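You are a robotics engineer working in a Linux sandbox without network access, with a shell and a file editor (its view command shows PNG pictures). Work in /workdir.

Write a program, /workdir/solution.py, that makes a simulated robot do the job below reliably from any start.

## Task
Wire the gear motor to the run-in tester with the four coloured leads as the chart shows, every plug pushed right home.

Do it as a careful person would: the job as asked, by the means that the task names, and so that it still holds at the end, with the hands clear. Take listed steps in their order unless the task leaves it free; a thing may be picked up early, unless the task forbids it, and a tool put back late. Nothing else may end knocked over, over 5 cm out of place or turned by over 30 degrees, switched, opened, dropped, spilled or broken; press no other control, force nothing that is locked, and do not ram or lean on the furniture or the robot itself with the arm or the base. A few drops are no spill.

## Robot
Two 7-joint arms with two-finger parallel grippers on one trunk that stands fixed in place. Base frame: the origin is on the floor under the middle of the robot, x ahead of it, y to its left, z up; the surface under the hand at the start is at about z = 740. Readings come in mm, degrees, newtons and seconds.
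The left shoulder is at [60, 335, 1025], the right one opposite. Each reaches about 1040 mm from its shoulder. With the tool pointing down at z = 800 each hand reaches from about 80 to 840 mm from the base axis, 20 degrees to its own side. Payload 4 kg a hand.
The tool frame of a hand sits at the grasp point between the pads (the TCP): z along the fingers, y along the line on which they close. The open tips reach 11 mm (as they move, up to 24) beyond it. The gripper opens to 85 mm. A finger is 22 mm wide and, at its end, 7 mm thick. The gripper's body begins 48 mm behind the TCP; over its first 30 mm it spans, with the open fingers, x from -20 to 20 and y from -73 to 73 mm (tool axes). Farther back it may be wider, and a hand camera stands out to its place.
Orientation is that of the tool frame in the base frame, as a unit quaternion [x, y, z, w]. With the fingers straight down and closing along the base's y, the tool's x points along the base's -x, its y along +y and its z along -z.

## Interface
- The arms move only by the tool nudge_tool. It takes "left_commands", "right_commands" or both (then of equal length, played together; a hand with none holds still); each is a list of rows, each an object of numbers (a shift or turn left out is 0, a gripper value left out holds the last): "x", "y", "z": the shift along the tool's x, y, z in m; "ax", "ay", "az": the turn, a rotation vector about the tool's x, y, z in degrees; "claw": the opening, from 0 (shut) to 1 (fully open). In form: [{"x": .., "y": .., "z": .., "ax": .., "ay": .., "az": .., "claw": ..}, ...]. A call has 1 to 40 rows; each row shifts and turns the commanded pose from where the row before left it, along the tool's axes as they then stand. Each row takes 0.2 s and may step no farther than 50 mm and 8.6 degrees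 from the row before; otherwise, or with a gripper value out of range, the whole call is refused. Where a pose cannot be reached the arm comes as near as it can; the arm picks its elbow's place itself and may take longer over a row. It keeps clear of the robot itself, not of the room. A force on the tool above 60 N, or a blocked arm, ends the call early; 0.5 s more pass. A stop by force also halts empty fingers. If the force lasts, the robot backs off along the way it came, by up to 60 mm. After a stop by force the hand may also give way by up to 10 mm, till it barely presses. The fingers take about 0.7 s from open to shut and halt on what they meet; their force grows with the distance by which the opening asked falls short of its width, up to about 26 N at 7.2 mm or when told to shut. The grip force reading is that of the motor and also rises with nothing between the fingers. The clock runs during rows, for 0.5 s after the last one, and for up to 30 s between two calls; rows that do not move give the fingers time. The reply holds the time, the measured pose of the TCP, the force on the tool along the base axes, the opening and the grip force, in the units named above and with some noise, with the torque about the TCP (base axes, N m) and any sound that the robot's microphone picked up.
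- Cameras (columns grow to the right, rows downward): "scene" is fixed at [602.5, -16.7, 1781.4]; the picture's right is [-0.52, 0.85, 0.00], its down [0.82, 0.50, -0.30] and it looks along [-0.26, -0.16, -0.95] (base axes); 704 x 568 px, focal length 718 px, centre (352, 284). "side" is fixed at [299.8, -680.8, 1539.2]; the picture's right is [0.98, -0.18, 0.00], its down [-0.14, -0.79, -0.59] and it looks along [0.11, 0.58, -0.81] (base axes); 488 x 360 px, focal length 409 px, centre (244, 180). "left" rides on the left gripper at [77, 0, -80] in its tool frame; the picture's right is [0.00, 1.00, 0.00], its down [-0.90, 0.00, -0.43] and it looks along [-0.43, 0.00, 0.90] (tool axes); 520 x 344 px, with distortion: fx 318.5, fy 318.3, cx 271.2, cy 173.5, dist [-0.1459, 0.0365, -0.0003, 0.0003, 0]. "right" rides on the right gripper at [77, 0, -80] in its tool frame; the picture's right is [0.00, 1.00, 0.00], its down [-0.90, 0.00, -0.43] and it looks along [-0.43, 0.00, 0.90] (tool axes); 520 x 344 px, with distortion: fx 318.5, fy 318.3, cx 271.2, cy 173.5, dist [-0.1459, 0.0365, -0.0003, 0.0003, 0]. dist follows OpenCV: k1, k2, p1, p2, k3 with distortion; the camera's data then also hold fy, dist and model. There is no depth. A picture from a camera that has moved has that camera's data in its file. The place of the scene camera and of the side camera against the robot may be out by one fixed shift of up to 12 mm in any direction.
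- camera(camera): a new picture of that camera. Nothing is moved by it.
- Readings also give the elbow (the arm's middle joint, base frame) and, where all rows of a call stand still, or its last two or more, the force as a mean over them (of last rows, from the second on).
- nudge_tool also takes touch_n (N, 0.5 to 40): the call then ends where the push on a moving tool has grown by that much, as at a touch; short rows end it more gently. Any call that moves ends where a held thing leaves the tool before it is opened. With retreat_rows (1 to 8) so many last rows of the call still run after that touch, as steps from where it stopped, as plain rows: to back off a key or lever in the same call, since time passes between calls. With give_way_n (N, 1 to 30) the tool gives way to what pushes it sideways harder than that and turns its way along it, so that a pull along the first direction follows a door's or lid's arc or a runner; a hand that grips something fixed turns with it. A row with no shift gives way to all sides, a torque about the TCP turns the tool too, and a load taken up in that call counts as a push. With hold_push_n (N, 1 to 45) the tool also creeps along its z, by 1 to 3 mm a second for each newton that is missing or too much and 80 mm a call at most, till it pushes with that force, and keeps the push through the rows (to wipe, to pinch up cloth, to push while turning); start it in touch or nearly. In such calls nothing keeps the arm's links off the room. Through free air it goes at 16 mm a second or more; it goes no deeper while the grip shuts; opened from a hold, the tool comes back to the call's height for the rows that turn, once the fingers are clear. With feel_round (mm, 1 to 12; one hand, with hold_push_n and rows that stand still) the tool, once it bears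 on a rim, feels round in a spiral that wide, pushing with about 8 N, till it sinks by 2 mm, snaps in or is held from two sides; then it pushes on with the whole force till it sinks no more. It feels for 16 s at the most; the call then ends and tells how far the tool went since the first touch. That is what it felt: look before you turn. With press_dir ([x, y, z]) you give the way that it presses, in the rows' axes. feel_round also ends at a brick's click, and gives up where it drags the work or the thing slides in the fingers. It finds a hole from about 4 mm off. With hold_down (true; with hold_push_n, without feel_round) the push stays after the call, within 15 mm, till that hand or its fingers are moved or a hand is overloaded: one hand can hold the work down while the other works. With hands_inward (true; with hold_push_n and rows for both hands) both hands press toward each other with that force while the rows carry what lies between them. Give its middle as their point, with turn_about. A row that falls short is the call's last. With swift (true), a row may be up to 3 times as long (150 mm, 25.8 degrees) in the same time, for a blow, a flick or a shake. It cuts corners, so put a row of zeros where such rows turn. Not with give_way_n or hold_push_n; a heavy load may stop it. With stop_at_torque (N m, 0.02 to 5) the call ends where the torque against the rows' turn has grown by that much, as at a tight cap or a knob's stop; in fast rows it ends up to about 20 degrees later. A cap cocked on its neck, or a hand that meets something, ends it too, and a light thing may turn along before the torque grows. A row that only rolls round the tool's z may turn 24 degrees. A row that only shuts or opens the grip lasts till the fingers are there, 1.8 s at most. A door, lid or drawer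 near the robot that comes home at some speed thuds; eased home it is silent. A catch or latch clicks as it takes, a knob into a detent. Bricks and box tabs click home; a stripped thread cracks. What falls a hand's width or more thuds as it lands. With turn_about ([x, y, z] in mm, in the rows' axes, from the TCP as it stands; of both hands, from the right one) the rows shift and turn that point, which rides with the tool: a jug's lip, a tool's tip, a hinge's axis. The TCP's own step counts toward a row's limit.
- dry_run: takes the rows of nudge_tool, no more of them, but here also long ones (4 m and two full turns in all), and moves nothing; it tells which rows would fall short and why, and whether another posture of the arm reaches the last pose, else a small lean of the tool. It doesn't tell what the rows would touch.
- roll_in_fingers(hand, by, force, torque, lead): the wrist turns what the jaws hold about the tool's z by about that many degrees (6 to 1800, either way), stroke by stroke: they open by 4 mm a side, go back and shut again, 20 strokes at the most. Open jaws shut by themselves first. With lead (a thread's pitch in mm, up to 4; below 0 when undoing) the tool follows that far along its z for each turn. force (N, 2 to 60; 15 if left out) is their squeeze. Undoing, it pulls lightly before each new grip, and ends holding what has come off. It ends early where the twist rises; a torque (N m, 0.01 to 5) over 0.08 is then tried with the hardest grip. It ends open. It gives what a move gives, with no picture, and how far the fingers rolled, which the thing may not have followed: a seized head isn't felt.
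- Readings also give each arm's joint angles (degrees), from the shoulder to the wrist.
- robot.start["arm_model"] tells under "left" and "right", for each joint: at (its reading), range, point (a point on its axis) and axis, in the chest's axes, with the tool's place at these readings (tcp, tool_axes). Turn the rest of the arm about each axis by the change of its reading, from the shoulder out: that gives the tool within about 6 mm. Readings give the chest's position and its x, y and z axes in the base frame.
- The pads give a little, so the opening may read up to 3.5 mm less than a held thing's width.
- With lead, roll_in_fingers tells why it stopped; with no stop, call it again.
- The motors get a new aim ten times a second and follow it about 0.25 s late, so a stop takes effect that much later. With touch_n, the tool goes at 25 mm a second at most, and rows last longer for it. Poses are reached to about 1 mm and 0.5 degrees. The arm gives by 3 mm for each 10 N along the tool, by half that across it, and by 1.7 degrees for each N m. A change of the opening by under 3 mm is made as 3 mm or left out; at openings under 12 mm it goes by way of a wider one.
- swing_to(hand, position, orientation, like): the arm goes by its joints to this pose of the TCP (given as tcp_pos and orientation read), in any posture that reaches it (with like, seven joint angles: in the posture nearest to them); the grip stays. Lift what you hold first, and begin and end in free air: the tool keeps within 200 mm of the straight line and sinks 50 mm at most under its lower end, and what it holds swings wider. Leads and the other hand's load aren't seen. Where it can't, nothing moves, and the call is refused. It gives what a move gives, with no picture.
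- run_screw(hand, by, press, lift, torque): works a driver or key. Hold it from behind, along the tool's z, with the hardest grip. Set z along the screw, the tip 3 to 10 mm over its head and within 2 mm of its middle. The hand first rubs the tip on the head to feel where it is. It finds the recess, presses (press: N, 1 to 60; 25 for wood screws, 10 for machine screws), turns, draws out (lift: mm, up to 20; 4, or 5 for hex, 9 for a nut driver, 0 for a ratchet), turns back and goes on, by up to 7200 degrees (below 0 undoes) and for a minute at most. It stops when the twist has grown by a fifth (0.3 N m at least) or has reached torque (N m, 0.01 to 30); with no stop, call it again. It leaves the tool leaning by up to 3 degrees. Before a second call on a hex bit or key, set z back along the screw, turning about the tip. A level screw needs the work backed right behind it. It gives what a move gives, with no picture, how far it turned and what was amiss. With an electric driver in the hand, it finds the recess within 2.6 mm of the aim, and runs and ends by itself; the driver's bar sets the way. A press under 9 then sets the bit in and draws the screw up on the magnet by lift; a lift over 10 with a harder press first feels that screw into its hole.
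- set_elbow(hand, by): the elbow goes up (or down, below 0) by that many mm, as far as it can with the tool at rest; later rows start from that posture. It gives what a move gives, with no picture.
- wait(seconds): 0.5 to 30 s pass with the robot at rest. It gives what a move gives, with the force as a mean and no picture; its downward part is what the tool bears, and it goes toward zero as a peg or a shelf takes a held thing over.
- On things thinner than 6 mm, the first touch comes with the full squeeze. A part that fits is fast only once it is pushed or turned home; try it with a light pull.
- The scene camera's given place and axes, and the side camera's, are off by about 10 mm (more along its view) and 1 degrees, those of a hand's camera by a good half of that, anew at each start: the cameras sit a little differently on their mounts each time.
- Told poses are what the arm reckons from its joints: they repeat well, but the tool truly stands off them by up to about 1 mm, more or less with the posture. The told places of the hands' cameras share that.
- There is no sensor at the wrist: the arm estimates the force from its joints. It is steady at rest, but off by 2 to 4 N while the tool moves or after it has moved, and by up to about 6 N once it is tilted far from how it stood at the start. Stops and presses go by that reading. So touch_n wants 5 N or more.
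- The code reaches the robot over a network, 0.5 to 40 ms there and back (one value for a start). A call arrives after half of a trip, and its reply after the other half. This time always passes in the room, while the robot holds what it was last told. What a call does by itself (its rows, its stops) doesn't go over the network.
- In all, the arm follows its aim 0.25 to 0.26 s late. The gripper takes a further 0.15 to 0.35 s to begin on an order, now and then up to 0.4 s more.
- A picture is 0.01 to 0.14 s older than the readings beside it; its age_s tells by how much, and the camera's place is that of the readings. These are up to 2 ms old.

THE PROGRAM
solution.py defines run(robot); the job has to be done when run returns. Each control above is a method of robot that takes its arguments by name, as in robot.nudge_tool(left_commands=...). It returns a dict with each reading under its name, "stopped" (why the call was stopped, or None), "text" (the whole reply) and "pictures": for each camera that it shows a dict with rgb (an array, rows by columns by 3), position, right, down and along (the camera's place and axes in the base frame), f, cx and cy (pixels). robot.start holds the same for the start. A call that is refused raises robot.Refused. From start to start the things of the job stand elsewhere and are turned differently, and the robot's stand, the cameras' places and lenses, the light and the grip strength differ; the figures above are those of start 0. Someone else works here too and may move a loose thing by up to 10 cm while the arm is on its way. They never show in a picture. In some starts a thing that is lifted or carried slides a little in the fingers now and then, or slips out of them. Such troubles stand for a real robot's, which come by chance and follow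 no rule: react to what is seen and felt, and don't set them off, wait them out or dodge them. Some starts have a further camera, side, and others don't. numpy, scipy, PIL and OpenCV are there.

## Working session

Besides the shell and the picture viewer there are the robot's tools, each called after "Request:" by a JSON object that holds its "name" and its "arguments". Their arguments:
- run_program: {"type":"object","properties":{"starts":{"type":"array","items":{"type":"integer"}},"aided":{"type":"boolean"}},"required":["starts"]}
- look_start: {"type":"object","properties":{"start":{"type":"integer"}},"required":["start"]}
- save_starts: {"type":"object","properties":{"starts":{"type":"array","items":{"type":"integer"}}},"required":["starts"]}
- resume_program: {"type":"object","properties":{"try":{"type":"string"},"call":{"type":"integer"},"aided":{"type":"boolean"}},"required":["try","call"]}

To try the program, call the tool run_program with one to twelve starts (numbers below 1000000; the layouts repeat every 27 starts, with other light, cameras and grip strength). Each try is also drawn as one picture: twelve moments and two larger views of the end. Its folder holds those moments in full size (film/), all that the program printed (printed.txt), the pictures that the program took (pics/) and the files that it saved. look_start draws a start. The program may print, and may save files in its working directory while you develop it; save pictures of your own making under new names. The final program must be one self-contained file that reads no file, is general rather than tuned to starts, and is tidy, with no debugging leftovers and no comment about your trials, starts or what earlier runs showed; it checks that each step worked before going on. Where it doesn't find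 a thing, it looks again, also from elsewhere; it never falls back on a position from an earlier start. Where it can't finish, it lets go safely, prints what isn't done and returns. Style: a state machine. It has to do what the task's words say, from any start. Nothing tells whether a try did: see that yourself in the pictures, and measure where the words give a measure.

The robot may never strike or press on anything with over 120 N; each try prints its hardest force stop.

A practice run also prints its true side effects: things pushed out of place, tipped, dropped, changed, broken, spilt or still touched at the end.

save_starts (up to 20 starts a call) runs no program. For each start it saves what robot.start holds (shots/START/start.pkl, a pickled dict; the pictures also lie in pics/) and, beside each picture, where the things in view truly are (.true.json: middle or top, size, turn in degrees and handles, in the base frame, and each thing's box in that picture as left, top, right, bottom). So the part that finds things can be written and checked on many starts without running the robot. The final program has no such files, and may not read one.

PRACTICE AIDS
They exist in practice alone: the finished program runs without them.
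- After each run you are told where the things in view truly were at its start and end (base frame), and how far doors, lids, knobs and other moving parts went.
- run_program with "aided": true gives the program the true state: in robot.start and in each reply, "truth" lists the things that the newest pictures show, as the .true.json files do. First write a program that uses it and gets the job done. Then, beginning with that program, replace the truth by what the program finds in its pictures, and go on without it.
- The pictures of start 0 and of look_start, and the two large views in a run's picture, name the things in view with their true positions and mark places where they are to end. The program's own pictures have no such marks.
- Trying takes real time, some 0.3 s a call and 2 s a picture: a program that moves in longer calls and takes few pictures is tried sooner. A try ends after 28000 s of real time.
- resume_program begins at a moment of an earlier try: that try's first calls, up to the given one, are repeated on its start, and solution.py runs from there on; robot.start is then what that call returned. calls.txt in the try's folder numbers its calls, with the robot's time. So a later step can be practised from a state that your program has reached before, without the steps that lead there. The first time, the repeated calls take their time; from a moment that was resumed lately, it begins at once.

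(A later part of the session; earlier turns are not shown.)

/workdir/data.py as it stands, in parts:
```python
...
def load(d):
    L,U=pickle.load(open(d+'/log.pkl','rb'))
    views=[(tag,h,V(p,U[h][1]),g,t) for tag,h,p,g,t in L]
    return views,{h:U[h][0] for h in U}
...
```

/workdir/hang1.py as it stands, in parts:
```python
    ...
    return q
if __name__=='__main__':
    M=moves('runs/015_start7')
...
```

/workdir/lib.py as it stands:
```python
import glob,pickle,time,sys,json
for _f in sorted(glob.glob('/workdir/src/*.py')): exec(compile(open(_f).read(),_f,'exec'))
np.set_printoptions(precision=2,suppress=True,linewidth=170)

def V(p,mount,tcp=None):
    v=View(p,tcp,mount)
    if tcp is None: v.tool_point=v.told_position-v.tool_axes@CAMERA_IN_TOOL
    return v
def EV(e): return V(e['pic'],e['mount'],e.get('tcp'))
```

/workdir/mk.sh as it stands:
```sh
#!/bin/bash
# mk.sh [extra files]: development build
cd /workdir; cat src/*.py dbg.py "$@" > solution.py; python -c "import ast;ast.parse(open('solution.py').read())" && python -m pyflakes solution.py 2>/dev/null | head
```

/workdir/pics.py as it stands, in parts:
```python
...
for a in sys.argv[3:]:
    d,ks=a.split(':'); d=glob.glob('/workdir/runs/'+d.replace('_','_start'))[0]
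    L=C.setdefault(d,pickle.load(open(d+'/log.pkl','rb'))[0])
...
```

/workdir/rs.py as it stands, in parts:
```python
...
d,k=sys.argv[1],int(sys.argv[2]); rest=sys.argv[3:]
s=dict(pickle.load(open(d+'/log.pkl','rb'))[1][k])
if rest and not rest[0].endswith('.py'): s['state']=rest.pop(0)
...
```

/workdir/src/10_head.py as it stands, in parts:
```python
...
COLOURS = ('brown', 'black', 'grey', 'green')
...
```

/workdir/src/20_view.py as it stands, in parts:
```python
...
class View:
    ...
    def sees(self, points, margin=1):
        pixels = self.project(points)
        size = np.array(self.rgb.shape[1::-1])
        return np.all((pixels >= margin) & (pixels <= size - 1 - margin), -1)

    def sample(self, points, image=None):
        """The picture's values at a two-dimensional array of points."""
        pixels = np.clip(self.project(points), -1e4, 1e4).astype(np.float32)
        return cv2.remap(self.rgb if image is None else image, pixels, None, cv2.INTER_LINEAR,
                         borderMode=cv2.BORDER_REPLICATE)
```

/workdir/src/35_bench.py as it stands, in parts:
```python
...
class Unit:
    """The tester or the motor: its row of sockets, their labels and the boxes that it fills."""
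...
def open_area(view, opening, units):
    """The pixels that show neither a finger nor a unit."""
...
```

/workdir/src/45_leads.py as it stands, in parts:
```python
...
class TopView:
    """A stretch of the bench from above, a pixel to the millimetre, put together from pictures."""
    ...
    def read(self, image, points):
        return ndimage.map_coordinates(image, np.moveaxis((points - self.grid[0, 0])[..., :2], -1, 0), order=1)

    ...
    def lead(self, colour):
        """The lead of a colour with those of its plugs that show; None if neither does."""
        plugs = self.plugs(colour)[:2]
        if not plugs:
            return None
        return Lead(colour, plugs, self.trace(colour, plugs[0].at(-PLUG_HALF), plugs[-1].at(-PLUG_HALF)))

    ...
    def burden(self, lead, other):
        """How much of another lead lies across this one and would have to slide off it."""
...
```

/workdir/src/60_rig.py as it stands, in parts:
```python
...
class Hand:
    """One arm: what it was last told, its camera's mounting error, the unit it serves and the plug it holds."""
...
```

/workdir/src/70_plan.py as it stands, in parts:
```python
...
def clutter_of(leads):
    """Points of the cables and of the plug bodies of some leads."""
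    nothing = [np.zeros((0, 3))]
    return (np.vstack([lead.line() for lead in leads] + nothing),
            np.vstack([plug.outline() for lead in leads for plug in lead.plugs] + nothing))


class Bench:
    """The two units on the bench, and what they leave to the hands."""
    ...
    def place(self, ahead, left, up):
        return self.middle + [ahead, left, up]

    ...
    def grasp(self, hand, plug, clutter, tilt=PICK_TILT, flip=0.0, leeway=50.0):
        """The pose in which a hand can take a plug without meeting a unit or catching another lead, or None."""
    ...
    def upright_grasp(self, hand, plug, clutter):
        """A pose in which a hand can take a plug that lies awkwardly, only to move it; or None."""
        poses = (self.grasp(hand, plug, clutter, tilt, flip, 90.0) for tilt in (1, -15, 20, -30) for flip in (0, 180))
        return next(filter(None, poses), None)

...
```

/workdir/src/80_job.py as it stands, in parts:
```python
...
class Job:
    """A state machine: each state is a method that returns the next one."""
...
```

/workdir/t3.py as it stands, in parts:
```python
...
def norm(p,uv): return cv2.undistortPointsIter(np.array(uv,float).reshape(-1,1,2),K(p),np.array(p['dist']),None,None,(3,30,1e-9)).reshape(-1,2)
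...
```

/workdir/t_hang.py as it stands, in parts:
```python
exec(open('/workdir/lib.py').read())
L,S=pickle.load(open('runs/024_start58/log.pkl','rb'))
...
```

View /workdir/tmp/a.png

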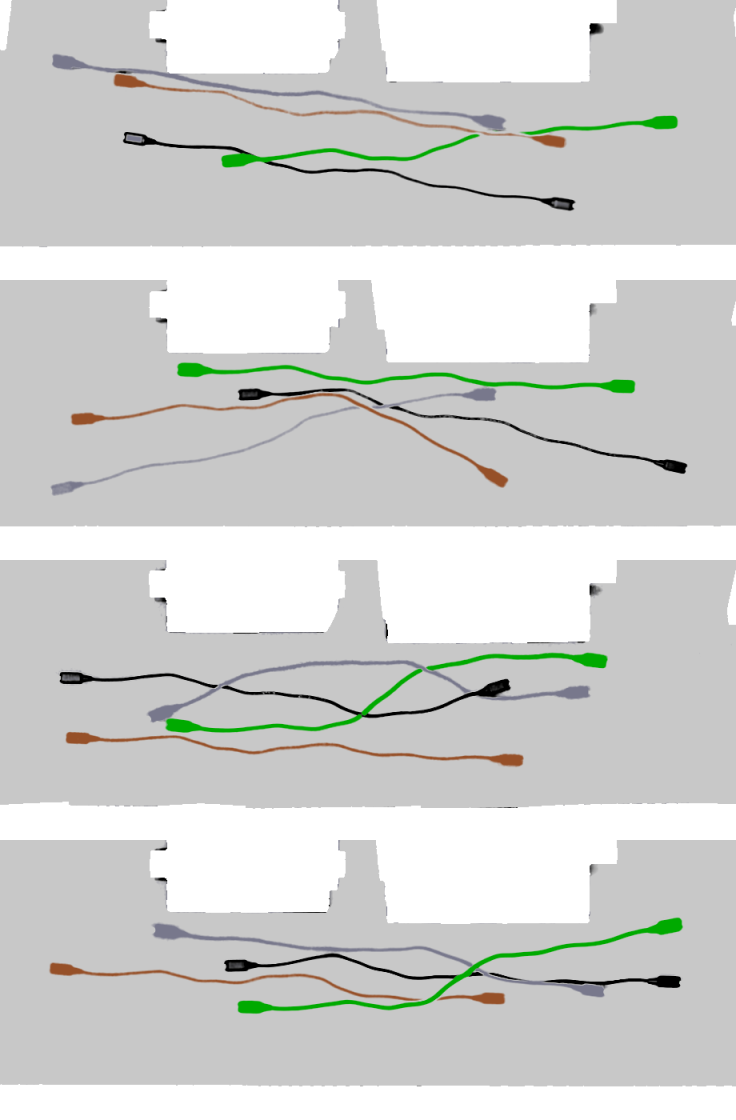

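```bash
cd /workdir && cat > t_choose.py <<'E'
# t_choose.py dir... : top views of each survey with the burdens and graspability
exec(open('/workdir/lib.py').read())
class H(Hand):
    pass
def tops(d):
    L,S=pickle.load(open(d+'/log.pkl','rb'))
    sn=S[-1]; U=[Unit(*h['unit'],None) for h in sn['hands']]; b=Bench(*U)
    for i,s in enumerate(S[:-1]):
        if s['state']!='survey': continue
        E=[e for e in L if e['state']=='survey' and s['time']<e['time']<=S[i+1]['time']+0.01]
        if len(E)<4: continue
        top=TopView([(EV(e),e['opening']) for e in E],U,b.place(-290,-560,0),b.place(60,560,0),b.z+5)
        rgb=0;W=0
        for e in E:
            v=EV(e); w=(200/np.linalg.norm(top.grid-v.position,axis=-1))**10*v.sees(top.grid)*v.sample(top.grid,open_area(v,e['opening'],[]))
            rgb=rgb+v.sample(top.grid)*w[...,None];W=W+w
        yield i,s,S,b,top,(rgb/(W[...,None]+1e-12))[::-1,::-1,::-1].astype(np.uint8)
if __name__=='__main__':
  ims=[]
  for a in sys.argv[1:]:
    d,_,n=a.partition(':'); d='/workdir/runs/'+d.replace('_','_start'); want=[int(k) for k in n.split(',')] if n else range(99)
    for k,(i,s,S,b,top,img) in enumerate(tops(d)):
        if k not in want: continue
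        leads={c:top.lead(c) for c in COLOURS if c not in s['wired']}; leads={c:l for c,l in leads.items() if l}
        print(a,'snap',i,'t',s['time'],'->',[x['state'] for x in S[i+2:i+5]],S[min(i+2,len(S)-1)]['colour'],S[min(i+2,len(S)-1)]['first'])
        hands=[Hand('left',1),Hand('right',-1)]
        for c,l in leads.items():
            oth=[o for o in leads.values() if o is not l]; cl=clutter_of(oth)
            print('   ',c,{o.colour:int(top.burden(l,o)) for o in oth if top.burden(l,o)},[( (p.middle-b.middle)[:2].round().astype(int).tolist(),round(p.azimuth)%360,''.join(h.name[0].upper() if b.grasp(h,p,cl) else h.name[0] if b.upright_grasp(h,p,cl) else '' for h in hands)) for p in l.plugs])
        ims.append(cv2.putText(img[:,60:-60].copy(),f'{a[:6]} snap {i}',(5,340),0,0.6,(0,0,255),1))
  cv2.imwrite('/workdir/tmp/a.png',cv2.resize(np.vstack(ims),None,fx=0.8,fy=0.8,interpolation=cv2.INTER_AREA))
E
python t_choose.py 024_56:0,1,2,3 
```

```text
024_56:0,1,2,3 snap 3 t 79.6 -> ['take_first', 'take_second', 'carry'] grey 0
    brown {} [([-42, 305], 83, 'lr'), ([-117, -235], 261, 'lR')]
    black {'green': 47} [([-114, 291], 81, 'Lr'), ([-196, -244], 262, 'lR')]
    grey {} [([-18, 381], 82, 'Lr'), ([-94, -158], 258, 'lR')]
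    green {'brown': 105} [([-141, 168], 96, 'Lr'), ([-94, -374], 272, 'lR')]
024_56:0,1,2,3 snap 11 t 147.5 -> ['take_first', 'take_second', 'carry'] black 0
    brown {} [([-59, 306], 90, 'lr'), ([-116, -232], 257, 'lR')]
    black {'green': 47} [([-114, 292], 82, 'Lr'), ([-195, -244], 262, 'lR')]
    green {'brown': 49} [([-141, 169], 96, 'Lr'), ([-94, -374], 272, 'lR')]
024_56:0,1,2,3 snap 19 t 228.7 -> ['take_first', 'draw_out', 'take_second'] green 1
    brown {'green': 246} [([-94, -228], 240, 'r'), ([-60, 306], 91, 'lr')]
    green {'brown': 44} [([-94, 111], 147, 'lr'), ([-96, -368], 262, 'lR')]
024_56:0,1,2,3 snap 30 t 370.9 -> ['take_first', 'draw_out', 'take_second'] brown 0
    brown {} [([-71, 185], 107, 'l'), ([-146, 49], 77, 'Lr')]
    green {} [([-44, 87], 106, ''), ([-151, -241], 289, 'lR')]
```

View /workdir/tmp/a.png

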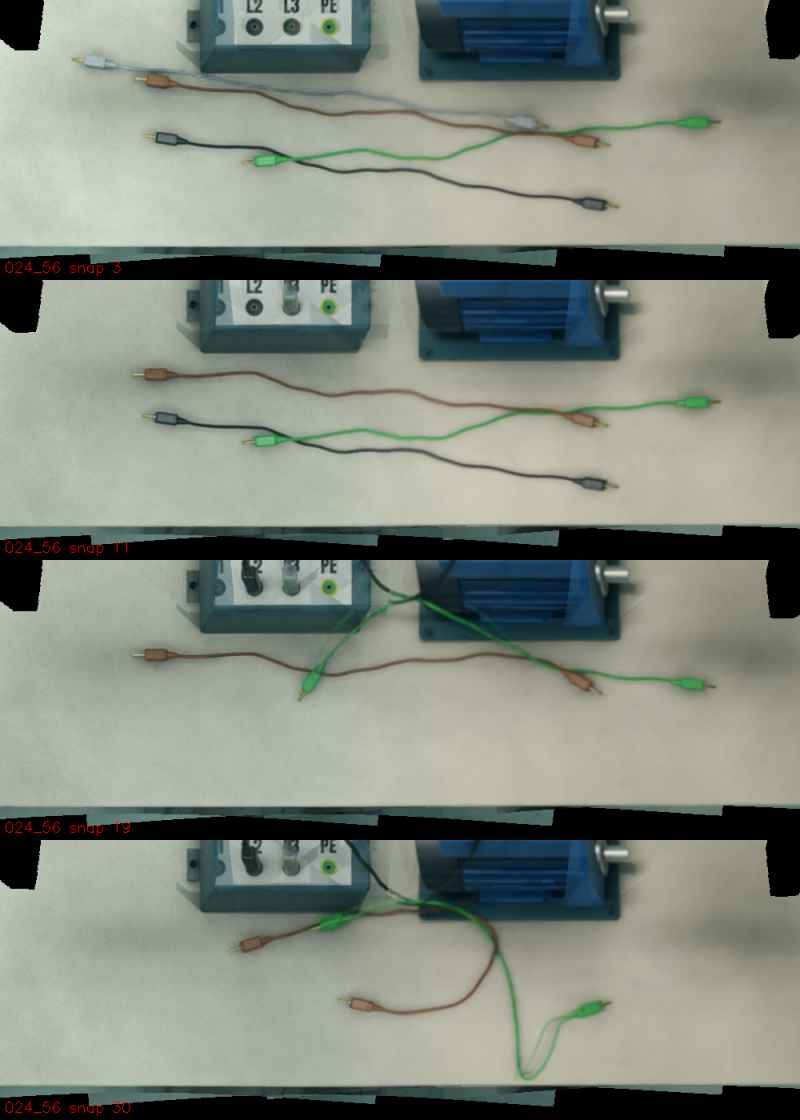

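```bash
cd /workdir && python t_choose.py 024_58:0,1,2,3 && cp tmp/a.png tmp/b.png && python t_choose.py 024_59:0,1,2,3 && python -c "
import cv2,numpy as np
cv2.imwrite('tmp/a.png',np.hstack([cv2.imread('tmp/b.png')[:,40:-40],cv2.imread('tmp/a.png')[:,40:-40]]))"; cat data.py t_plan.py | head -60
```

```text
024_58:0,1,2,3 snap 3 t 81.3 -> ['take_first', 'take_second', 'carry'] brown 0
    brown {} [([-188, -162], 239, 'lR'), ([-114, 357], 94, 'Lr')]
    black {} [([-174, -385], 258, 'lR'), ([-84, 148], 93, 'Lr')]
    grey {} [([-84, -147], 269, 'lR')]
    green {} [([-74, -320], 267, 'R'), ([-53, 224], 90, '')]
024_58:0,1,2,3 snap 11 t 143.0 -> ['take_first', 'take_second', 'carry'] black 0
    black {} [([-174, -385], 258, 'lR'), ([-83, 148], 93, 'Lr')]
    grey {} [([-84, -148], 269, 'lR')]
    green {} [([-74, -320], 268, 'R'), ([-53, 225], 90, '')]
024_58:0,1,2,3 snap 19 t 209.1 -> ['take_first', 'draw_out', 'take_second'] green 1
    green {} [([-74, -320], 267, 'R'), ([-53, 224], 90, '')]
024_58:0,1,2,3 snap 30 t 331.5 -> ['take_first', 'draw_out', 'take_second'] grey 0
    grey {} [([-96, 41], 145, 'lr'), ([-156, 294], 128, 'Lr')]
024_59:0,1,2,3 snap 3 t 85.1 -> ['take_first', 'take_second', 'carry'] brown 0
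    brown {} [([-190, -181], 268, 'lR'), ([-163, 364], 87, 'Lr')]
    black {'grey': 98} [([-88, 371], 90, 'Lr'), ([-99, -164], 288, 'lR')]
    grey {'black': 46} [([-106, -265], 274, 'lR'), ([-133, 260], 111, '')]
    green {'black': 192, 'grey': 217} [([-67, -285], 262, 'r'), ([-148, 238], 84, 'Lr')]
024_59:0,1,2,3 snap 11 t 150.3 -> ['take_first', 'draw_out', 'take_second'] grey 1
    black {'grey': 97} [([-88, 371], 89, 'Lr'), ([-99, -164], 288, 'lR')]
    grey {'black': 47} [([-106, -264], 274, 'lR'), ([-133, 260], 111, '')]
    green {'black': 189, 'grey': 215} [([-67, -285], 262, 'r'), ([-147, 238], 85, 'Lr')]
024_59:0,1,2,3 snap 20 t 242.7 -> ['take_first', 'draw_out', 'take_second'] black 0
    black {} [([-119, 330], 112, 'Lr'), ([-66, -139], 239, '')]
    green {'black': 23} [([-67, -286], 262, 'r'), ([-148, 239], 85, 'Lr')]
024_59:0,1,2,3 snap 31 t 400.7 -> ['take_first', 'draw_out', 'take_second'] green 0
    black {} [([-209, 308], 39, 'Lr')]
    green {} [([-67, -286], 262, 'r'), ([-148, 238], 85, 'Lr')]
exec(open('/workdir/lib.py').read())
def load(d):
    L,U=pickle.load(open(d+'/log.pkl','rb'))
    views=[(tag,h,V(p,U[h][1]),g,t) for tag,h,p,g,t in L]
    return views,{h:U[h][0] for h in U}
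DIRS=sorted(glob.glob('/workdir/runs/013_*'))+['/workdir/runs/011_start33','/workdir/runs/010_start24','/workdir/runs/010_start16']
exec(open('data.py').read())
class R0:
    start={f'{h}_{k}':v for h in('left','right') for k,v in (('tcp_pos',[400,0,1000]),('orientation',[0,1,0,0]))}
for d in DIRS:
    V,U=load(d); job=Job(R0); job.rest=lambda h:None
    job.left.unit,job.right.unit=Unit('tester',U['left']),Unit('motor',U['right']); job.bench=Bench(job.left.unit,job.right.unit)
    job.top=TopView([(v,gap) for tag,h,v,gap,t in V if tag=='survey'],job.bench.units,job.bench.place(-290,-520,0),job.bench.place(60,520,0),745)
    job.leads={c:l for c in COLOURS if (l:=job.top.lead(c))}; out=[]
    while job.leads:
        try: s=job.choose()
        except Trouble as e: out.append(str(e)); break
        out.append('%s:%s:%s%s'%(job.lead.colour,s.__name__[:5],job.first.name[0],'' if job.far else ':HANG')); del job.leads[job.lead.colour]
    print(int(d.split('start')[1])%27,job.bench.middle.round(),*out)
print(NOMINAL_GRIP)
```

View /workdir/tmp/a.png

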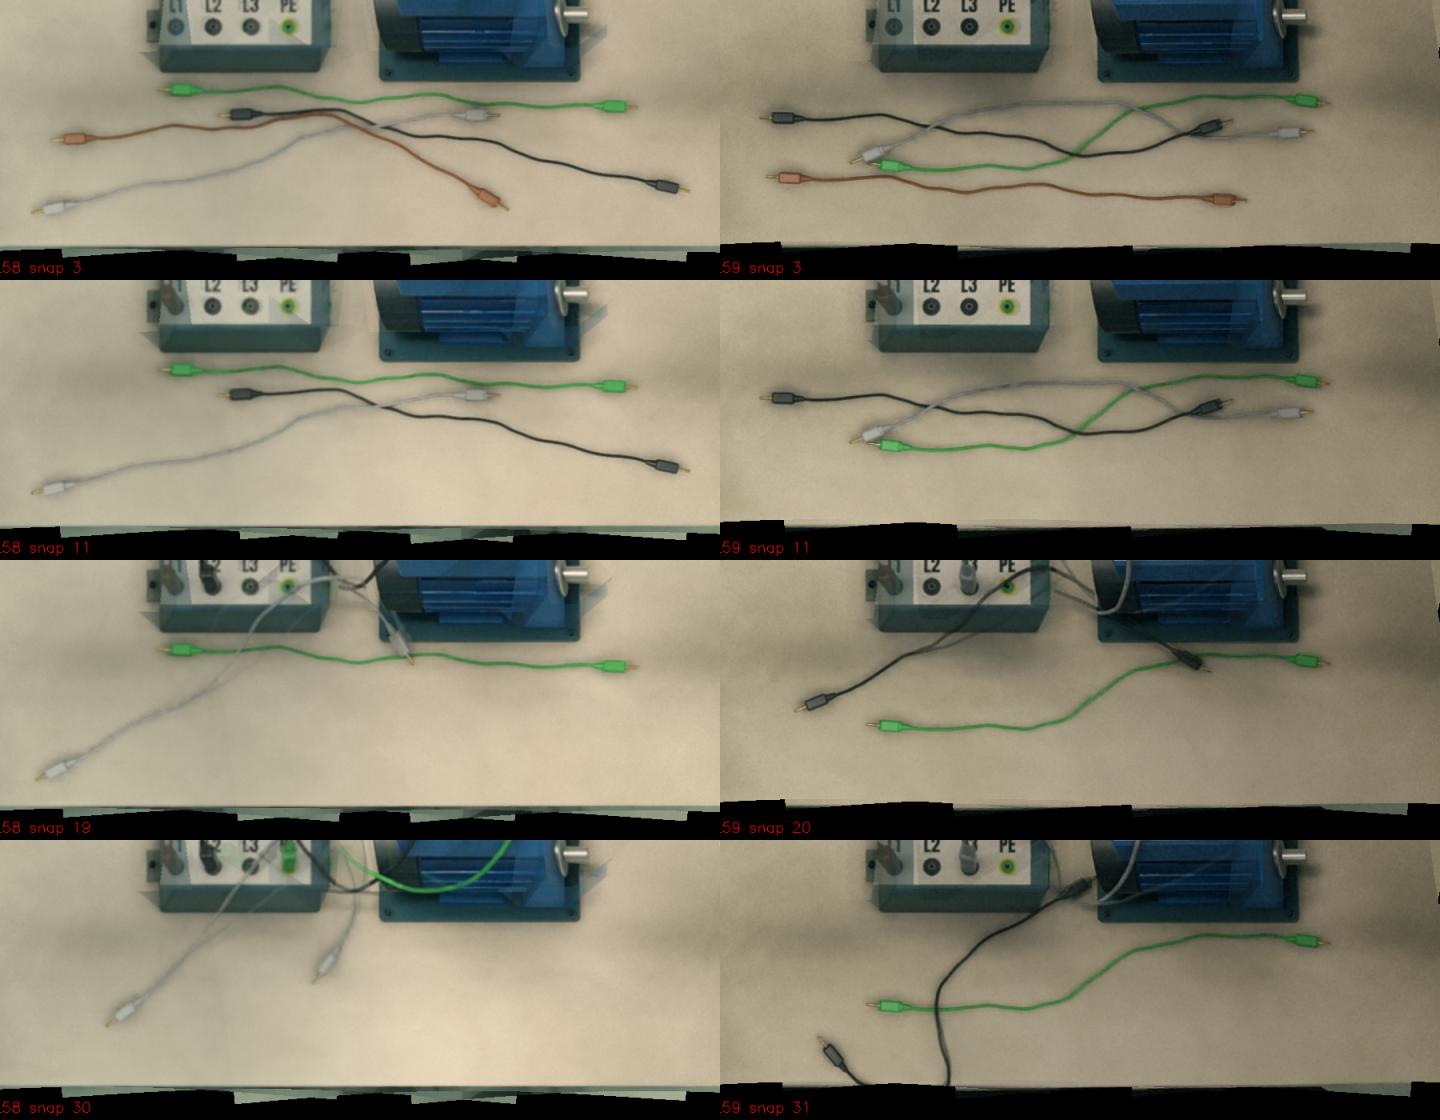

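```bash
cd /workdir && cat > exp5.py <<'E'

def choose(self):
    return None
Job.choose = choose
E
./mk.sh exp5.py; ls runs | sed 's/_start/ /' | awk '{print $2%27}' | sort -n | uniq | tr '\n' ' '; ls -d runs/013_* 
```

```text
0 1 2 3 4 5 6 7 8 14 15 16 18 20 24 runs/013_start28
runs/013_start29
runs/013_start30
runs/013_start32
runs/013_start35
runs/013_start41
runs/013_start42
runs/013_start43
runs/013_start45
runs/013_start47
```

Request:
{"name": "run_program", "arguments": {"starts": [81,90,91,92,93,94,98,100,102,103,104,106], "aided": true}}

```text
start 81: the program did not end by itself; ended at 56 s after 39 calls; force stops 0; side effects: none; picture: runs/026_start81/film.png
truly, at the start (base frame, mm): brown test lead middle [365.0, -110.0, 743.0]; brown test plug middle [377.0, 160.0, 747.0], turned -37.0 degrees; brown test plug middle [375.0, -381.0, 747.0], turned 110.0 degrees; black test lead middle [283.0, -146.0, 743.0]; black test plug middle [276.0, 127.0, 747.0], turned 87.0 degrees; black test plug middle [293.0, -419.0, 747.0], turned 97.0 degrees; grey test lead middle [365.0, 56.0, 743.0]; grey test plug middle [308.0, 321.0, 747.0], turned 76.0 degrees; grey test plug middle [404.0, -209.0, 747.0], turned 27.0 degrees; green test lead middle [298.0, -63.0, 743.0]; green test plug middle [298.0, 210.0, 747.0], turned 80.0 degrees; green test plug middle [297.0, -336.0, 747.0], turned 94.0 degrees; wiring chart middle [741.0, -103.0, 873.0], turned -72.0 degrees
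truly, at the end (base frame, mm): brown test lead middle [365.0, -110.0, 743.0]; brown test plug middle [377.0, 160.0, 747.0], turned -37.0 degrees; brown test plug middle [375.0, -381.0, 747.0], turned 110.0 degrees; black test lead middle [283.0, -146.0, 743.0]; black test plug middle [276.0, 127.0, 747.0], turned 87.0 degrees; black test plug middle [293.0, -419.0, 747.0], turned 97.0 degrees; grey test lead middle [365.0, 56.0, 743.0]; grey test plug middle [308.0, 321.0, 747.0], turned 76.0 degrees; grey test plug middle [404.0, -209.0, 747.0], turned 27.0 degrees; green test lead middle [298.0, -63.0, 743.0]; green test plug middle [298.0, 210.0, 747.0], turned 80.0 degrees; green test plug middle [297.0, -336.0, 747.0], turned 94.0 degrees; wiring chart middle [741.0, -103.0, 873.0], turned -72.0 degrees

start 90: the program ran to its end; ended at 89 s after 71 calls; force stops 0; side effects: none; picture: runs/026_start90/film.png
truly, at the start (base frame, mm): brown test lead middle [322.0, -165.0, 743.0]; brown test plug middle [323.0, 108.0, 747.0], turned 75.0 degrees; brown test plug middle [320.0, -438.0, 747.0], turned 95.0 degrees; black test lead middle [226.0, -156.0, 743.0]; black test plug middle [237.0, 116.0, 747.0], turned 73.0 degrees; black test plug middle [215.0, -429.0, 747.0], turned 93.0 degrees; grey test lead middle [373.0, -143.0, 743.0]; grey test plug middle [389.0, 129.0, 747.0], turned 80.0 degrees; grey test plug middle [357.0, -416.0, 747.0], turned 78.0 degrees; green test lead middle [275.0, -182.0, 743.0]; green test plug middle [291.0, 90.0, 747.0], turned 72.0 degrees; green test plug middle [259.0, -455.0, 747.0], turned 92.0 degrees
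truly, at the end (base frame, mm): brown test lead middle [322.0, -165.0, 743.0]; brown test plug middle [323.0, 108.0, 747.0], turned 75.0 degrees; brown test plug middle [320.0, -438.0, 747.0], turned 95.0 degrees; black test lead middle [226.0, -156.0, 743.0]; black test plug middle [237.0, 116.0, 747.0], turned 73.0 degrees; black test plug middle [215.0, -429.0, 747.0], turned 93.0 degrees; grey test lead middle [373.0, -143.0, 743.0]; grey test plug middle [389.0, 129.0, 747.0], turned 80.0 degrees; grey test plug middle [357.0, -416.0, 747.0], turned 78.0 degrees; green test lead middle [275.0, -182.0, 743.0]; green test plug middle [291.0, 90.0, 747.0], turned 72.0 degrees; green test plug middle [259.0, -455.0, 747.0], turned 92.0 degrees; wiring chart middle [710.0, -90.0, 873.0], turned -107.0 degrees; ear defenders middle [755.0, -625.0, 781.0], turned -110.0 degrees
 | wired 0 t 88.6

start 91: the program ran to its end; ended at 86 s after 73 calls; force stops 0; side effects: none; picture: runs/026_start91/film.png
truly, at the start (base frame, mm): brown test lead middle [412.0, -214.0, 743.0]; brown test plug middle [360.0, 51.0, 747.0], turned -73.0 degrees; brown test plug middle [464.0, -480.0, 747.0], turned 158.0 degrees; black test lead middle [280.0, -22.0, 743.0]; black test plug middle [297.0, 251.0, 747.0], turned 72.0 degrees; black test plug middle [263.0, -294.0, 747.0], turned 91.0 degrees; grey test lead middle [390.0, -81.0, 744.0]; grey test plug middle [390.0, 190.0, 747.0], turned 42.0 degrees; grey test plug middle [380.0, -352.0, 747.0], turned 137.0 degrees; green test lead middle [339.0, -31.0, 743.0]; green test plug middle [351.0, 242.0, 747.0], turned 72.0 degrees; green test plug middle [328.0, -304.0, 747.0], turned 92.0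 degrees; ear defenders middle [805.0, -575.0, 781.0], turned -110.0 degrees
truly, at the end (base frame, mm): brown test lead middle [412.0, -214.0, 743.0]; brown test plug middle [360.0, 51.0, 747.0], turned -73.0 degrees; brown test plug middle [464.0, -480.0, 747.0], turned 158.0 degrees; black test lead middle [280.0, -22.0, 743.0]; black test plug middle [297.0, 251.0, 747.0], turned 72.0 degrees; black test plug middle [263.0, -294.0, 747.0], turned 91.0 degrees; grey test lead middle [390.0, -81.0, 744.0]; grey test plug middle [390.0, 190.0, 747.0], turned 42.0 degrees; grey test plug middle [380.0, -352.0, 747.0], turned 137.0 degrees; green test lead middle [339.0, -31.0, 743.0]; green test plug middle [351.0, 242.0, 747.0], turned 72.0 degrees; green test plug middle [328.0, -304.0, 747.0], turned 92.0 degrees; wiring chart middle [728.0, -83.0, 873.0], turned -79.0 degrees; ear defenders middle [805.0, -575.0, 781.0], turned -110.0 degrees
 | wired 0 t 85.9

start 92: the program ran to its end; ended at 86 s after 68 calls; force stops 0; side effects: none; picture: runs/026_start92/film.png
truly, at the start (base frame, mm): brown test lead middle [492.0, -104.0, 743.0]; brown test plug middle [461.0, 168.0, 747.0], turned 82.0 degrees; brown test plug middle [527.0, -375.0, 747.0], turned 102.0 degrees; black test lead middle [423.0, -59.0, 743.0]; black test plug middle [376.0, 210.0, 747.0], turned 72.0 degrees; black test plug middle [469.0, -328.0, 747.0], turned 109.0 degrees; grey test lead middle [531.0, 75.0, 743.0]; grey test plug middle [551.0, 347.0, 747.0], turned 83.0 degrees; grey test plug middle [513.0, -198.0, 747.0], turned 86.0 degrees; green test lead middle [410.0, -39.0, 744.0]; green test plug middle [413.0, 231.0, 747.0], turned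 -175.0 degrees; green test plug middle [398.0, -310.0, 747.0], turned -5.0 degrees
truly, at the end (base frame, mm): brown test lead middle [492.0, -104.0, 743.0]; brown test plug middle [461.0, 168.0, 747.0], turned 82.0 degrees; brown test plug middle [527.0, -375.0, 747.0], turned 102.0 degrees; black test lead middle [423.0, -59.0, 743.0]; black test plug middle [376.0, 210.0, 747.0], turned 72.0 degrees; black test plug middle [469.0, -328.0, 747.0], turned 109.0 degrees; grey test lead middle [531.0, 75.0, 743.0]; grey test plug middle [551.0, 347.0, 747.0], turned 83.0 degrees; grey test plug middle [513.0, -198.0, 747.0], turned 86.0 degrees; green test lead middle [410.0, -39.0, 744.0]; green test plug middle [413.0, 231.0, 747.0], turned -175.0 degrees; green test plug middle [398.0, -310.0, 747.0], turned -5.0 degrees; wiring chart middle [894.0, 95.0, 873.0], turned -92.0 degrees; ear defenders middle [905.0, -475.0, 781.0], turned -110.0 degrees
 | wired 0 t 85.9

start 93: the program ran to its end; ended at 91 s after 74 calls; force stops 0; side effects: none; picture: runs/026_start93/film.png
truly, at the start (base frame, mm): brown test lead middle [369.0, -154.0, 743.0]; brown test plug middle [365.0, 119.0, 747.0], turned 76.0 degrees; brown test plug middle [372.0, -427.0, 747.0], turned 96.0 degrees; black test lead middle [293.0, -53.0, 743.0]; black test plug middle [289.0, 220.0, 747.0], turned 76.0 degrees; black test plug middle [296.0, -326.0, 747.0], turned 96.0 degrees; grey test lead middle [397.0, -12.0, 743.0]; grey test plug middle [400.0, 261.0, 747.0], turned 83.0 degrees; grey test plug middle [393.0, -285.0, 747.0], turned 80.0 degrees; green test lead middle [329.0, -156.0, 743.0]; green test plug middle [321.0, 117.0, 747.0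], turned 86.0 degrees; green test plug middle [329.0, -429.0, 747.0], turned 89.0 degrees; wiring chart middle [720.0, -187.0, 873.0], turned -94.0 degrees
truly, at the end (base frame, mm): brown test lead middle [369.0, -154.0, 743.0]; brown test plug middle [365.0, 119.0, 747.0], turned 76.0 degrees; brown test plug middle [372.0, -427.0, 747.0], turned 96.0 degrees; black test lead middle [293.0, -53.0, 743.0]; black test plug middle [289.0, 220.0, 747.0], turned 76.0 degrees; black test plug middle [296.0, -326.0, 747.0], turned 96.0 degrees; grey test lead middle [397.0, -12.0, 743.0]; grey test plug middle [400.0, 261.0, 747.0], turned 83.0 degrees; grey test plug middle [393.0, -285.0, 747.0], turned 80.0 degrees; green test lead middle [329.0, -156.0, 743.0]; green test plug middle [321.0, 117.0, 747.0], turned 86.0 degrees; green test plug middle [329.0, -429.0, 747.0], turned 89.0 degrees; wiring chart middle [720.0, -187.0, 873.0], turned -94.0 degrees; ear defenders middle [805.0, -575.0, 781.0], turned -110.0 degrees
 | wired 0 t 91.1

start 94: the program ran to its end; ended at 90 s after 74 calls; force stops 0; side effects: none; picture: runs/026_start94/film.png
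truly, at the start (base frame, mm): brown test lead middle [360.0, -34.0, 743.0]; brown test plug middle [341.0, 238.0, 747.0], turned 79.0 degrees; brown test plug middle [372.0, -305.0, 747.0], turned 66.0 degrees; black test lead middle [280.0, -148.0, 743.0]; black test plug middle [291.0, 125.0, 747.0], turned 73.0 degrees; black test plug middle [269.0, -421.0, 747.0], turned 93.0 degrees; grey test lead middle [422.0, -115.0, 743.0]; grey test plug middle [449.0, 157.0, 747.0], turned 79.0 degrees; grey test plug middle [397.0, -387.0, 747.0], turned 79.0 degrees; green test lead middle [398.0, -28.0, 744.0]; green test plug middle [448.0, 237.0, 747.0], turned 16.0 degrees; green test plug middle [322.0, -285.0, 747.0], turned -109.0 degrees; wiring chart middle [713.0, -138.0, 873.0], turned -94.0 degrees
truly, at the end (base frame, mm): brown test lead middle [360.0, -34.0, 743.0]; brown test plug middle [341.0, 238.0, 747.0], turned 79.0 degrees; brown test plug middle [372.0, -305.0, 747.0], turned 66.0 degrees; black test lead middle [280.0, -148.0, 743.0]; black test plug middle [291.0, 125.0, 747.0], turned 73.0 degrees; black test plug middle [269.0, -421.0, 747.0], turned 93.0 degrees; grey test lead middle [422.0, -115.0, 743.0]; grey test plug middle [449.0, 157.0, 747.0], turned 79.0 degrees; grey test plug middle [397.0, -387.0, 747.0], turned 79.0 degrees; green test lead middle [398.0, -28.0, 744.0]; green test plug middle [448.0, 237.0, 747.0], turned 16.0 degrees; green test plug middle [322.0, -285.0, 747.0], turned -109.0 degrees; wiring chart middle [713.0, -138.0, 873.0], turned -94.0 degrees; ear defenders middle [805.0, -575.0, 781.0], turned -110.0 degrees
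 | wired 0 t 90.4

start 98: the program ran to its end; ended at 90 s after 73 calls; force stops 0; side effects: none; picture: runs/026_start98/film.png
truly, at the start (base frame, mm): brown test lead middle [343.0, 16.0, 743.0]; brown test plug middle [346.0, 289.0, 747.0], turned 77.0 degrees; brown test plug middle [339.0, -257.0, 747.0], turned 94.0 degrees; black test lead middle [268.0, -1.0, 743.0]; black test plug middle [269.0, 272.0, 747.0], turned 75.0 degrees; black test plug middle [268.0, -274.0, 747.0], turned 95.0 degrees; grey test lead middle [392.0, -60.0, 743.0]; grey test plug middle [381.0, 213.0, 747.0], turned 86.0 degrees; grey test plug middle [403.0, -333.0, 747.0], turned 83.0 degrees; green test lead middle [318.0, -114.0, 743.0]; green test plug middle [333.0, 158.0, 747.0], turned 69.0 degrees; green test plug middle [303.0, -387.0, 747.0], turned 92.0 degrees; wiring chart middle [763.0, -153.0, 873.0], turned -105.0 degrees; marker pen middle [805.0, 345.0, 749.0], turned -65.0 degrees
truly, at the end (base frame, mm): brown test lead middle [343.0, 16.0, 743.0]; brown test plug middle [346.0, 289.0, 747.0], turned 77.0 degrees; brown test plug middle [339.0, -257.0, 747.0], turned 94.0 degrees; black test lead middle [268.0, -1.0, 743.0]; black test plug middle [269.0, 272.0, 747.0], turned 75.0 degrees; black test plug middle [268.0, -274.0, 747.0], turned 95.0 degrees; grey test lead middle [392.0, -60.0, 743.0]; grey test plug middle [381.0, 213.0, 747.0], turned 86.0 degrees; grey test plug middle [403.0, -333.0, 747.0], turned 83.0 degrees; green test lead middle [318.0, -114.0, 743.0]; green test plug middle [333.0, 158.0, 747.0], turned 69.0 degrees; green test plug middle [303.0, -387.0, 747.0], turned 92.0 degrees; wiring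 chart middle [763.0, -153.0, 873.0], turned -105.0 degrees; ear defenders middle [805.0, -525.0, 781.0], turned -110.0 degrees
 | wired 0 t 89.6

start 100: the program ran to its end; ended at 90 s after 68 calls; force stops 0; side effects: none; picture: runs/026_start100/film.png
truly, at the start (base frame, mm): brown test lead middle [442.0, 58.0, 743.0]; brown test plug middle [438.0, 330.0, 747.0], turned 84.0 degrees; brown test plug middle [444.0, -214.0, 747.0], turned 111.0 degrees; black test lead middle [388.0, 6.0, 743.0]; black test plug middle [383.0, 279.0, 747.0], turned 77.0 degrees; black test plug middle [393.0, -267.0, 747.0], turned 96.0 degrees; grey test lead middle [515.0, -31.0, 743.0]; grey test plug middle [519.0, 242.0, 747.0], turned 83.0 degrees; grey test plug middle [512.0, -304.0, 747.0], turned 80.0 degrees; green test lead middle [446.0, -51.0, 743.0]; green test plug middle [421.0, 219.0, 747.0], turned 77.0 degrees; green test plug middle [470.0, -321.0, 747.0], turned 107.0 degrees
truly, at the end (base frame, mm): brown test lead middle [442.0, 58.0, 743.0]; brown test plug middle [438.0, 330.0, 747.0], turned 84.0 degrees; brown test plug middle [444.0, -214.0, 747.0], turned 111.0 degrees; black test lead middle [388.0, 6.0, 743.0]; black test plug middle [383.0, 279.0, 747.0], turned 77.0 degrees; black test plug middle [393.0, -267.0, 747.0], turned 96.0 degrees; grey test lead middle [515.0, -31.0, 743.0]; grey test plug middle [519.0, 242.0, 747.0], turned 83.0 degrees; grey test plug middle [512.0, -304.0, 747.0], turned 80.0 degrees; green test lead middle [446.0, -51.0, 743.0]; green test plug middle [421.0, 219.0, 747.0], turned 77.0 degrees; green test plug middle [470.0, -321.0, 747.0], turned 107.0 degrees; wiring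 chart middle [863.0, -109.0, 873.0], turned -107.0 degrees; ear defenders middle [905.0, -475.0, 781.0], turned -110.0 degrees
 | wired 0 t 90.0

start 102: the program ran to its end; ended at 91 s after 71 calls; force stops 0; side effects: none; picture: runs/026_start102/film.png
truly, at the start (base frame, mm): brown test lead middle [472.0, -27.0, 743.0]; brown test plug middle [468.0, 246.0, 747.0], turned 76.0 degrees; brown test plug middle [477.0, -300.0, 747.0], turned 96.0 degrees; black test lead middle [364.0, -25.0, 743.0]; black test plug middle [366.0, 248.0, 747.0], turned 75.0 degrees; black test plug middle [362.0, -298.0, 747.0], turned 95.0 degrees; grey test lead middle [522.0, -52.0, 743.0]; grey test plug middle [534.0, 221.0, 747.0], turned 81.0 degrees; grey test plug middle [510.0, -325.0, 747.0], turned 79.0 degrees; green test lead middle [428.0, 23.0, 743.0]; green test plug middle [423.0, 296.0, 747.0], turned 77.0 degrees; green test plug middle [433.0, -250.0, 747.0], turned 96.0 degrees
truly, at the end (base frame, mm): brown test lead middle [472.0, -27.0, 743.0]; brown test plug middle [468.0, 246.0, 747.0], turned 76.0 degrees; brown test plug middle [477.0, -300.0, 747.0], turned 96.0 degrees; black test lead middle [364.0, -25.0, 743.0]; black test plug middle [366.0, 248.0, 747.0], turned 75.0 degrees; black test plug middle [362.0, -298.0, 747.0], turned 95.0 degrees; grey test lead middle [522.0, -52.0, 743.0]; grey test plug middle [534.0, 221.0, 747.0], turned 81.0 degrees; grey test plug middle [510.0, -325.0, 747.0], turned 79.0 degrees; green test lead middle [428.0, 23.0, 743.0]; green test plug middle [423.0, 296.0, 747.0], turned 77.0 degrees; green test plug middle [433.0, -250.0, 747.0], turned 96.0 degrees; wiring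 chart middle [840.0, -81.0, 873.0], turned -89.0 degrees; ear defenders middle [905.0, -475.0, 781.0], turned -110.0 degrees
 | wired 0 t 91.2

start 103: the program ran to its end; ended at 95 s after 75 calls; force stops 0; side effects: none; picture: runs/026_start103/film.png
truly, at the start (base frame, mm): brown test lead middle [453.0, 111.0, 743.0]; brown test plug middle [492.0, 379.0, 747.0], turned 38.0 degrees; brown test plug middle [408.0, -153.0, 747.0], turned 118.0 degrees; black test lead middle [324.0, 34.0, 743.0]; black test plug middle [318.0, 307.0, 747.0], turned 77.0 degrees; black test plug middle [330.0, -239.0, 747.0], turned 96.0 degrees; grey test lead middle [449.0, 0.0, 744.0]; grey test plug middle [442.0, 272.0, 747.0], turned 117.0 degrees; grey test plug middle [447.0, -271.0, 747.0], turned 47.0 degrees; green test lead middle [373.0, 37.0, 743.0]; green test plug middle [379.0, 309.0, 747.0], turned 74.0 degrees; green test plug middle [366.0, -236.0, 747.0], turned 94.0 degrees; marker pen middle [855.0, 445.0, 749.0], turned -65.0 degrees
truly, at the end (base frame, mm): brown test lead middle [453.0, 111.0, 743.0]; brown test plug middle [492.0, 379.0, 747.0], turned 38.0 degrees; brown test plug middle [408.0, -153.0, 747.0], turned 118.0 degrees; black test lead middle [324.0, 34.0, 743.0]; black test plug middle [318.0, 307.0, 747.0], turned 77.0 degrees; black test plug middle [330.0, -239.0, 747.0], turned 96.0 degrees; grey test lead middle [449.0, 0.0, 744.0]; grey test plug middle [442.0, 272.0, 747.0], turned 117.0 degrees; grey test plug middle [447.0, -271.0, 747.0], turned 47.0 degrees; green test lead middle [373.0, 37.0, 743.0]; green test plug middle [379.0, 309.0, 747.0], turned 74.0 degrees; green test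 plug middle [366.0, -236.0, 747.0], turned 94.0 degrees; wiring chart middle [838.0, 26.0, 873.0], turned -94.0 degrees; ear defenders middle [855.0, -425.0, 781.0], turned -110.0 degrees
 | wired 0 t 94.6

start 104: the program ran to its end; ended at 95 s after 74 calls; force stops 0; side effects: none; picture: runs/026_start104/film.png
truly, at the start (base frame, mm): brown test lead middle [323.0, 17.0, 743.0]; brown test plug middle [348.0, 289.0, 747.0], turned 74.0 degrees; brown test plug middle [299.0, -255.0, 747.0], turned 90.0 degrees; black test lead middle [268.0, 0.0, 743.0]; black test plug middle [276.0, 273.0, 747.0], turned 74.0 degrees; black test plug middle [259.0, -273.0, 747.0], turned 93.0 degrees; grey test lead middle [417.0, -130.0, 743.0]; grey test plug middle [421.0, 143.0, 747.0], turned 83.0 degrees; grey test plug middle [413.0, -403.0, 747.0], turned 80.0 degrees; green test lead middle [358.0, -146.0, 743.0]; green test plug middle [363.0, 126.0, 747.0], turned 75.0 degrees; green test plug middle [374.0, -418.0, 747.0], turned 99.0 degrees; wiring chart middle [760.0, 14.0, 873.0], turned -93.0 degrees; marker pen middle [805.0, 345.0, 749.0], turned -65.0 degrees
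truly, at the end (base frame, mm): brown test lead middle [323.0, 17.0, 743.0]; brown test plug middle [348.0, 289.0, 747.0], turned 74.0 degrees; brown test plug middle [299.0, -255.0, 747.0], turned 90.0 degrees; black test lead middle [268.0, 0.0, 743.0]; black test plug middle [276.0, 273.0, 747.0], turned 74.0 degrees; black test plug middle [259.0, -273.0, 747.0], turned 93.0 degrees; grey test lead middle [417.0, -130.0, 743.0]; grey test plug middle [421.0, 143.0, 747.0], turned 83.0 degrees; grey test plug middle [413.0, -403.0, 747.0], turned 80.0 degrees; green test lead middle [358.0, -146.0, 743.0]; green test plug middle [363.0, 126.0, 747.0], turned 75.0 degrees; green test plug middle [374.0, -418.0, 747.0], turned 99.0 degrees; wiring chart middle [760.0, 14.0, 873.0], turned -93.0 degrees; ear defenders middle [805.0, -525.0, 781.0], turned -110.0 degrees
 | wired 0 t 95.1

start 106: the program ran to its end; ended at 97 s after 76 calls; force stops 0; side effects: none; picture: runs/026_start106/film.png
truly, at the start (base frame, mm): brown test lead middle [402.0, -102.0, 743.0]; brown test plug middle [385.0, 170.0, 747.0], turned 78.0 degrees; brown test plug middle [420.0, -375.0, 747.0], turned 99.0 degrees; black test lead middle [280.0, -37.0, 743.0]; black test plug middle [275.0, 235.0, 747.0], turned 77.0 degrees; black test plug middle [286.0, -310.0, 747.0], turned 96.0 degrees; grey test lead middle [340.0, 93.0, 743.0]; grey test plug middle [280.0, 359.0, 747.0], turned 80.0 degrees; grey test plug middle [393.0, -174.0, 747.0], turned 94.0 degrees; green test lead middle [334.0, 7.0, 744.0]; green test plug middle [322.0, 276.0, 747.0], turned 160.0 degrees; green test plug middle [342.0, -265.0, 747.0], turned 92.0 degrees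; wiring chart middle [753.0, 63.0, 873.0], turned -88.0 degrees
truly, at the end (base frame, mm): brown test lead middle [402.0, -102.0, 743.0]; brown test plug middle [385.0, 170.0, 747.0], turned 78.0 degrees; brown test plug middle [420.0, -375.0, 747.0], turned 99.0 degrees; black test lead middle [280.0, -37.0, 743.0]; black test plug middle [275.0, 235.0, 747.0], turned 77.0 degrees; black test plug middle [286.0, -310.0, 747.0], turned 96.0 degrees; grey test lead middle [340.0, 93.0, 743.0]; grey test plug middle [280.0, 359.0, 747.0], turned 80.0 degrees; grey test plug middle [393.0, -174.0, 747.0], turned 94.0 degrees; green test lead middle [334.0, 7.0, 744.0]; green test plug middle [322.0, 276.0, 747.0], turned 160.0 degrees; green test plug middle [342.0, -265.0, 747.0], turned 92.0 degrees; wiring chart middle [753.0, 63.0, 873.0], turned -88.0 degrees; ear defenders middle [805.0, -475.0, 781.0], turned -110.0 degrees
 | wired 0 t 97.0
```

```bash
cd /workdir && cat runs/026_start81/printed.txt | tail -20; tail -8 runs/026_start81/calls.txt | cut -c1-200; tail -8 runs/026_start81/trace.txt | cut -c1-200; ls runs/026_start81
```

```text
32 49.2 s dry_run
33 51.3 s nudge_tool
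34 51.4 s dry_run
35 53.5 s nudge_tool
36 53.5 s camera
37 54.3 s dry_run
38 56.1 s nudge_tool
39 56.2 s camera
calls.txt
film
film.png
pics
printed.txt
solution.pytail: cannot open 'runs/026_start81/trace.txt' for reading: No such file or directory
```

```bash
cd /workdir && ls runs/026_start81/pics | tail -6; cat src/30_sockets.py; ls -la --time-style=full-iso runs/026_start81 runs/026_start81/pics runs/026_start90/calls.txt runs/026_start106/calls.txt| tail -12
```

```text
037_left.json
037_left.png
043_right.json
043_right.png
046_right.json
046_right.png
# ---------------------------------------------------------------- sockets

def find_socket_rows(view):
    """The rows of four sockets in a picture, as rough places, the green earth socket last."""
    z = TABLE_Z + np.mean(list(PANEL_HEIGHT.values()))
    step = max(0.4, (view.position[2] - z) / view.focal[0] * 0.7)
    middle = view.on_level(view.centre, z)
    span = min(450.0, 1.8 * np.linalg.norm(view.position - middle))
    grid = level_grid(middle - span, middle + span, z, step)
    top = cv2.GaussianBlur(view.sample(grid), (0, 0), 0.8)
    blue = top[..., 2]
    size = int(34 / step) | 1
    paper = cv2.morphologyEx(blue, cv2.MORPH_CLOSE, np.ones((size, size), np.uint8))
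    dark = ((blue < 0.68 * paper) & view.sees(grid)).astype(np.uint8)
    discs = []
    for outline in cv2.findContours(dark, cv2.RETR_CCOMP, cv2.CHAIN_APPROX_NONE)[0]:
        area = -cv2.contourArea(outline, True) * step ** 2
        (col, row), radius = cv2.minEnclosingCircle(outline)
        if not 70 < area < 900 or area < 0.74 * np.pi * (radius * step) ** 2:
            continue
        colour = cv2.getRectSubPix(top, (int(1.4 * radius),) * 2, (col, row)).mean((0, 1))
        discs.append((grid[0, 0] + [row * step, col * step, 0], radius * step, colour[1] / (colour[2] + 5)))
    rows = []
    for (earth, radius, greenness), (first, _, _) in itertools.permutations(discs, 2):
        pitch = np.linalg.norm(first - earth) / 3
        if greenness < 1.4 or not 3.4 < pitch / radius < 5.4:
            continue
        row = np.linspace(first, earth, 4)
        if all(min(np.linalg.norm(disc[0] - place) for disc in discs) < 0.07 * pitch for place in row[1:3]):
            rows.append(view.position + (row - view.position) * SOCKET_PITCH / pitch)
    return rows


def measure_socket(view, place):
    """The middle of a socket's disc, on the level of the rough place; None where its rim doesn't show."""
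    angles = np.linspace(0, 2 * np.pi, 60, endpoint=False)
    spokes = np.stack([np.cos(angles), np.sin(angles), 0 * angles], -1)
    radii = np.arange(4.6, 12.5, 0.1)
    place = np.array(place, float)
    for _ in range(4):
        points = place + spokes[:, None] * radii[:, None]
        if not view.sees(points).all():
            return None
        profiles = ndimage.gaussian_filter1d(view.sample(points)[..., 2], 2, axis=1)
        disc, paper = np.median(profiles[:, :12]), np.percentile(profiles[:, -20:], 70, axis=1)
        bright = profiles > ((disc + paper) / 2)[:, None]
        good = (paper > 1.4 * disc + 5) & (paper > 0.7 * np.median(paper)) & ~bright[:, 0]
        if good.sum() < 30:
            return None
        rim, model = radii[bright.argmax(1)][good], np.c_[spokes[good, :2], np.ones(good.sum())]
        fit = least_squares(lambda p: model @ p - rim, [0, 0, SOCKET_RADIUS], loss='cauchy', f_scale=0.15)
        place[:2] += fit.x[:2]
    round_enough = (np.abs(fit.fun) < 0.4).sum() >= 30 and abs(fit.x[2] - SOCKET_RADIUS) < 1.2
    return place if round_enough else None


def socket_row(middle, turn):
    return np.asarray(middle) + np.outer([-1.5, -0.5, 0.5, 1.5], heading(turn)) * SOCKET_PITCH


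def calibrate(sightings, rough_row):
    """The socket row, the camera's mounting error and the misfit in pixels, from views of that row."""
    def misfit(p):
        errors = [p[4:7] * 0.03, p[7:] * 0.4]
        for view, pixels in sightings:
            view.remount(p[4:])
            errors.append((view.project(socket_row(p[:3], p[3])) - pixels).ravel())
        return np.concatenate(errors)

    guess = np.r_[rough_row.mean(0), azimuth_of(rough_row[3] - rough_row[0]), np.zeros(6)]
    fit = least_squares(misfit, guess, loss='soft_l1', f_scale=0.5)
    return socket_row(fit.x[:3], fit.x[3]), fit.x[4:], np.sqrt(np.mean(fit.fun[6:] ** 2))


-rw-r--r-- 1 agent agent    273 1970-01-01 00:00:00.000000000 +0000 027_left.json
-rw-r--r-- 1 agent agent 216596 1970-01-01 00:00:00.000000000 +0000 027_left.png
-rw-r--r-- 1 agent agent    273 1970-01-01 00:00:00.000000000 +0000 030_left.json
-rw-r--r-- 1 agent agent 235302 1970-01-01 00:00:00.000000000 +0000 030_left.png
-rw-r--r-- 1 agent agent    271 1970-01-01 00:00:00.000000000 +0000 034_left.json
-rw-r--r-- 1 agent agent 199679 1970-01-01 00:00:00.000000000 +0000 034_left.png
-rw-r--r-- 1 agent agent    269 1970-01-01 00:00:00.000000000 +0000 037_left.json
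-rw-r--r-- 1 agent agent 226783 1970-01-01 00:00:00.000000000 +0000 037_left.png
-rw-r--r-- 1 agent agent    274 1970-01-01 00:00:00.000000000 +0000 043_right.json
-rw-r--r-- 1 agent agent 227391 1970-01-01 00:00:00.000000000 +0000 043_right.png
-rw-r--r-- 1 agent agent    269 1970-01-01 00:00:00.000000000 +0000 046_right.json
-rw-r--r-- 1 agent agent 235038 1970-01-01 00:00:00.000000000 +0000 046_right.png
```

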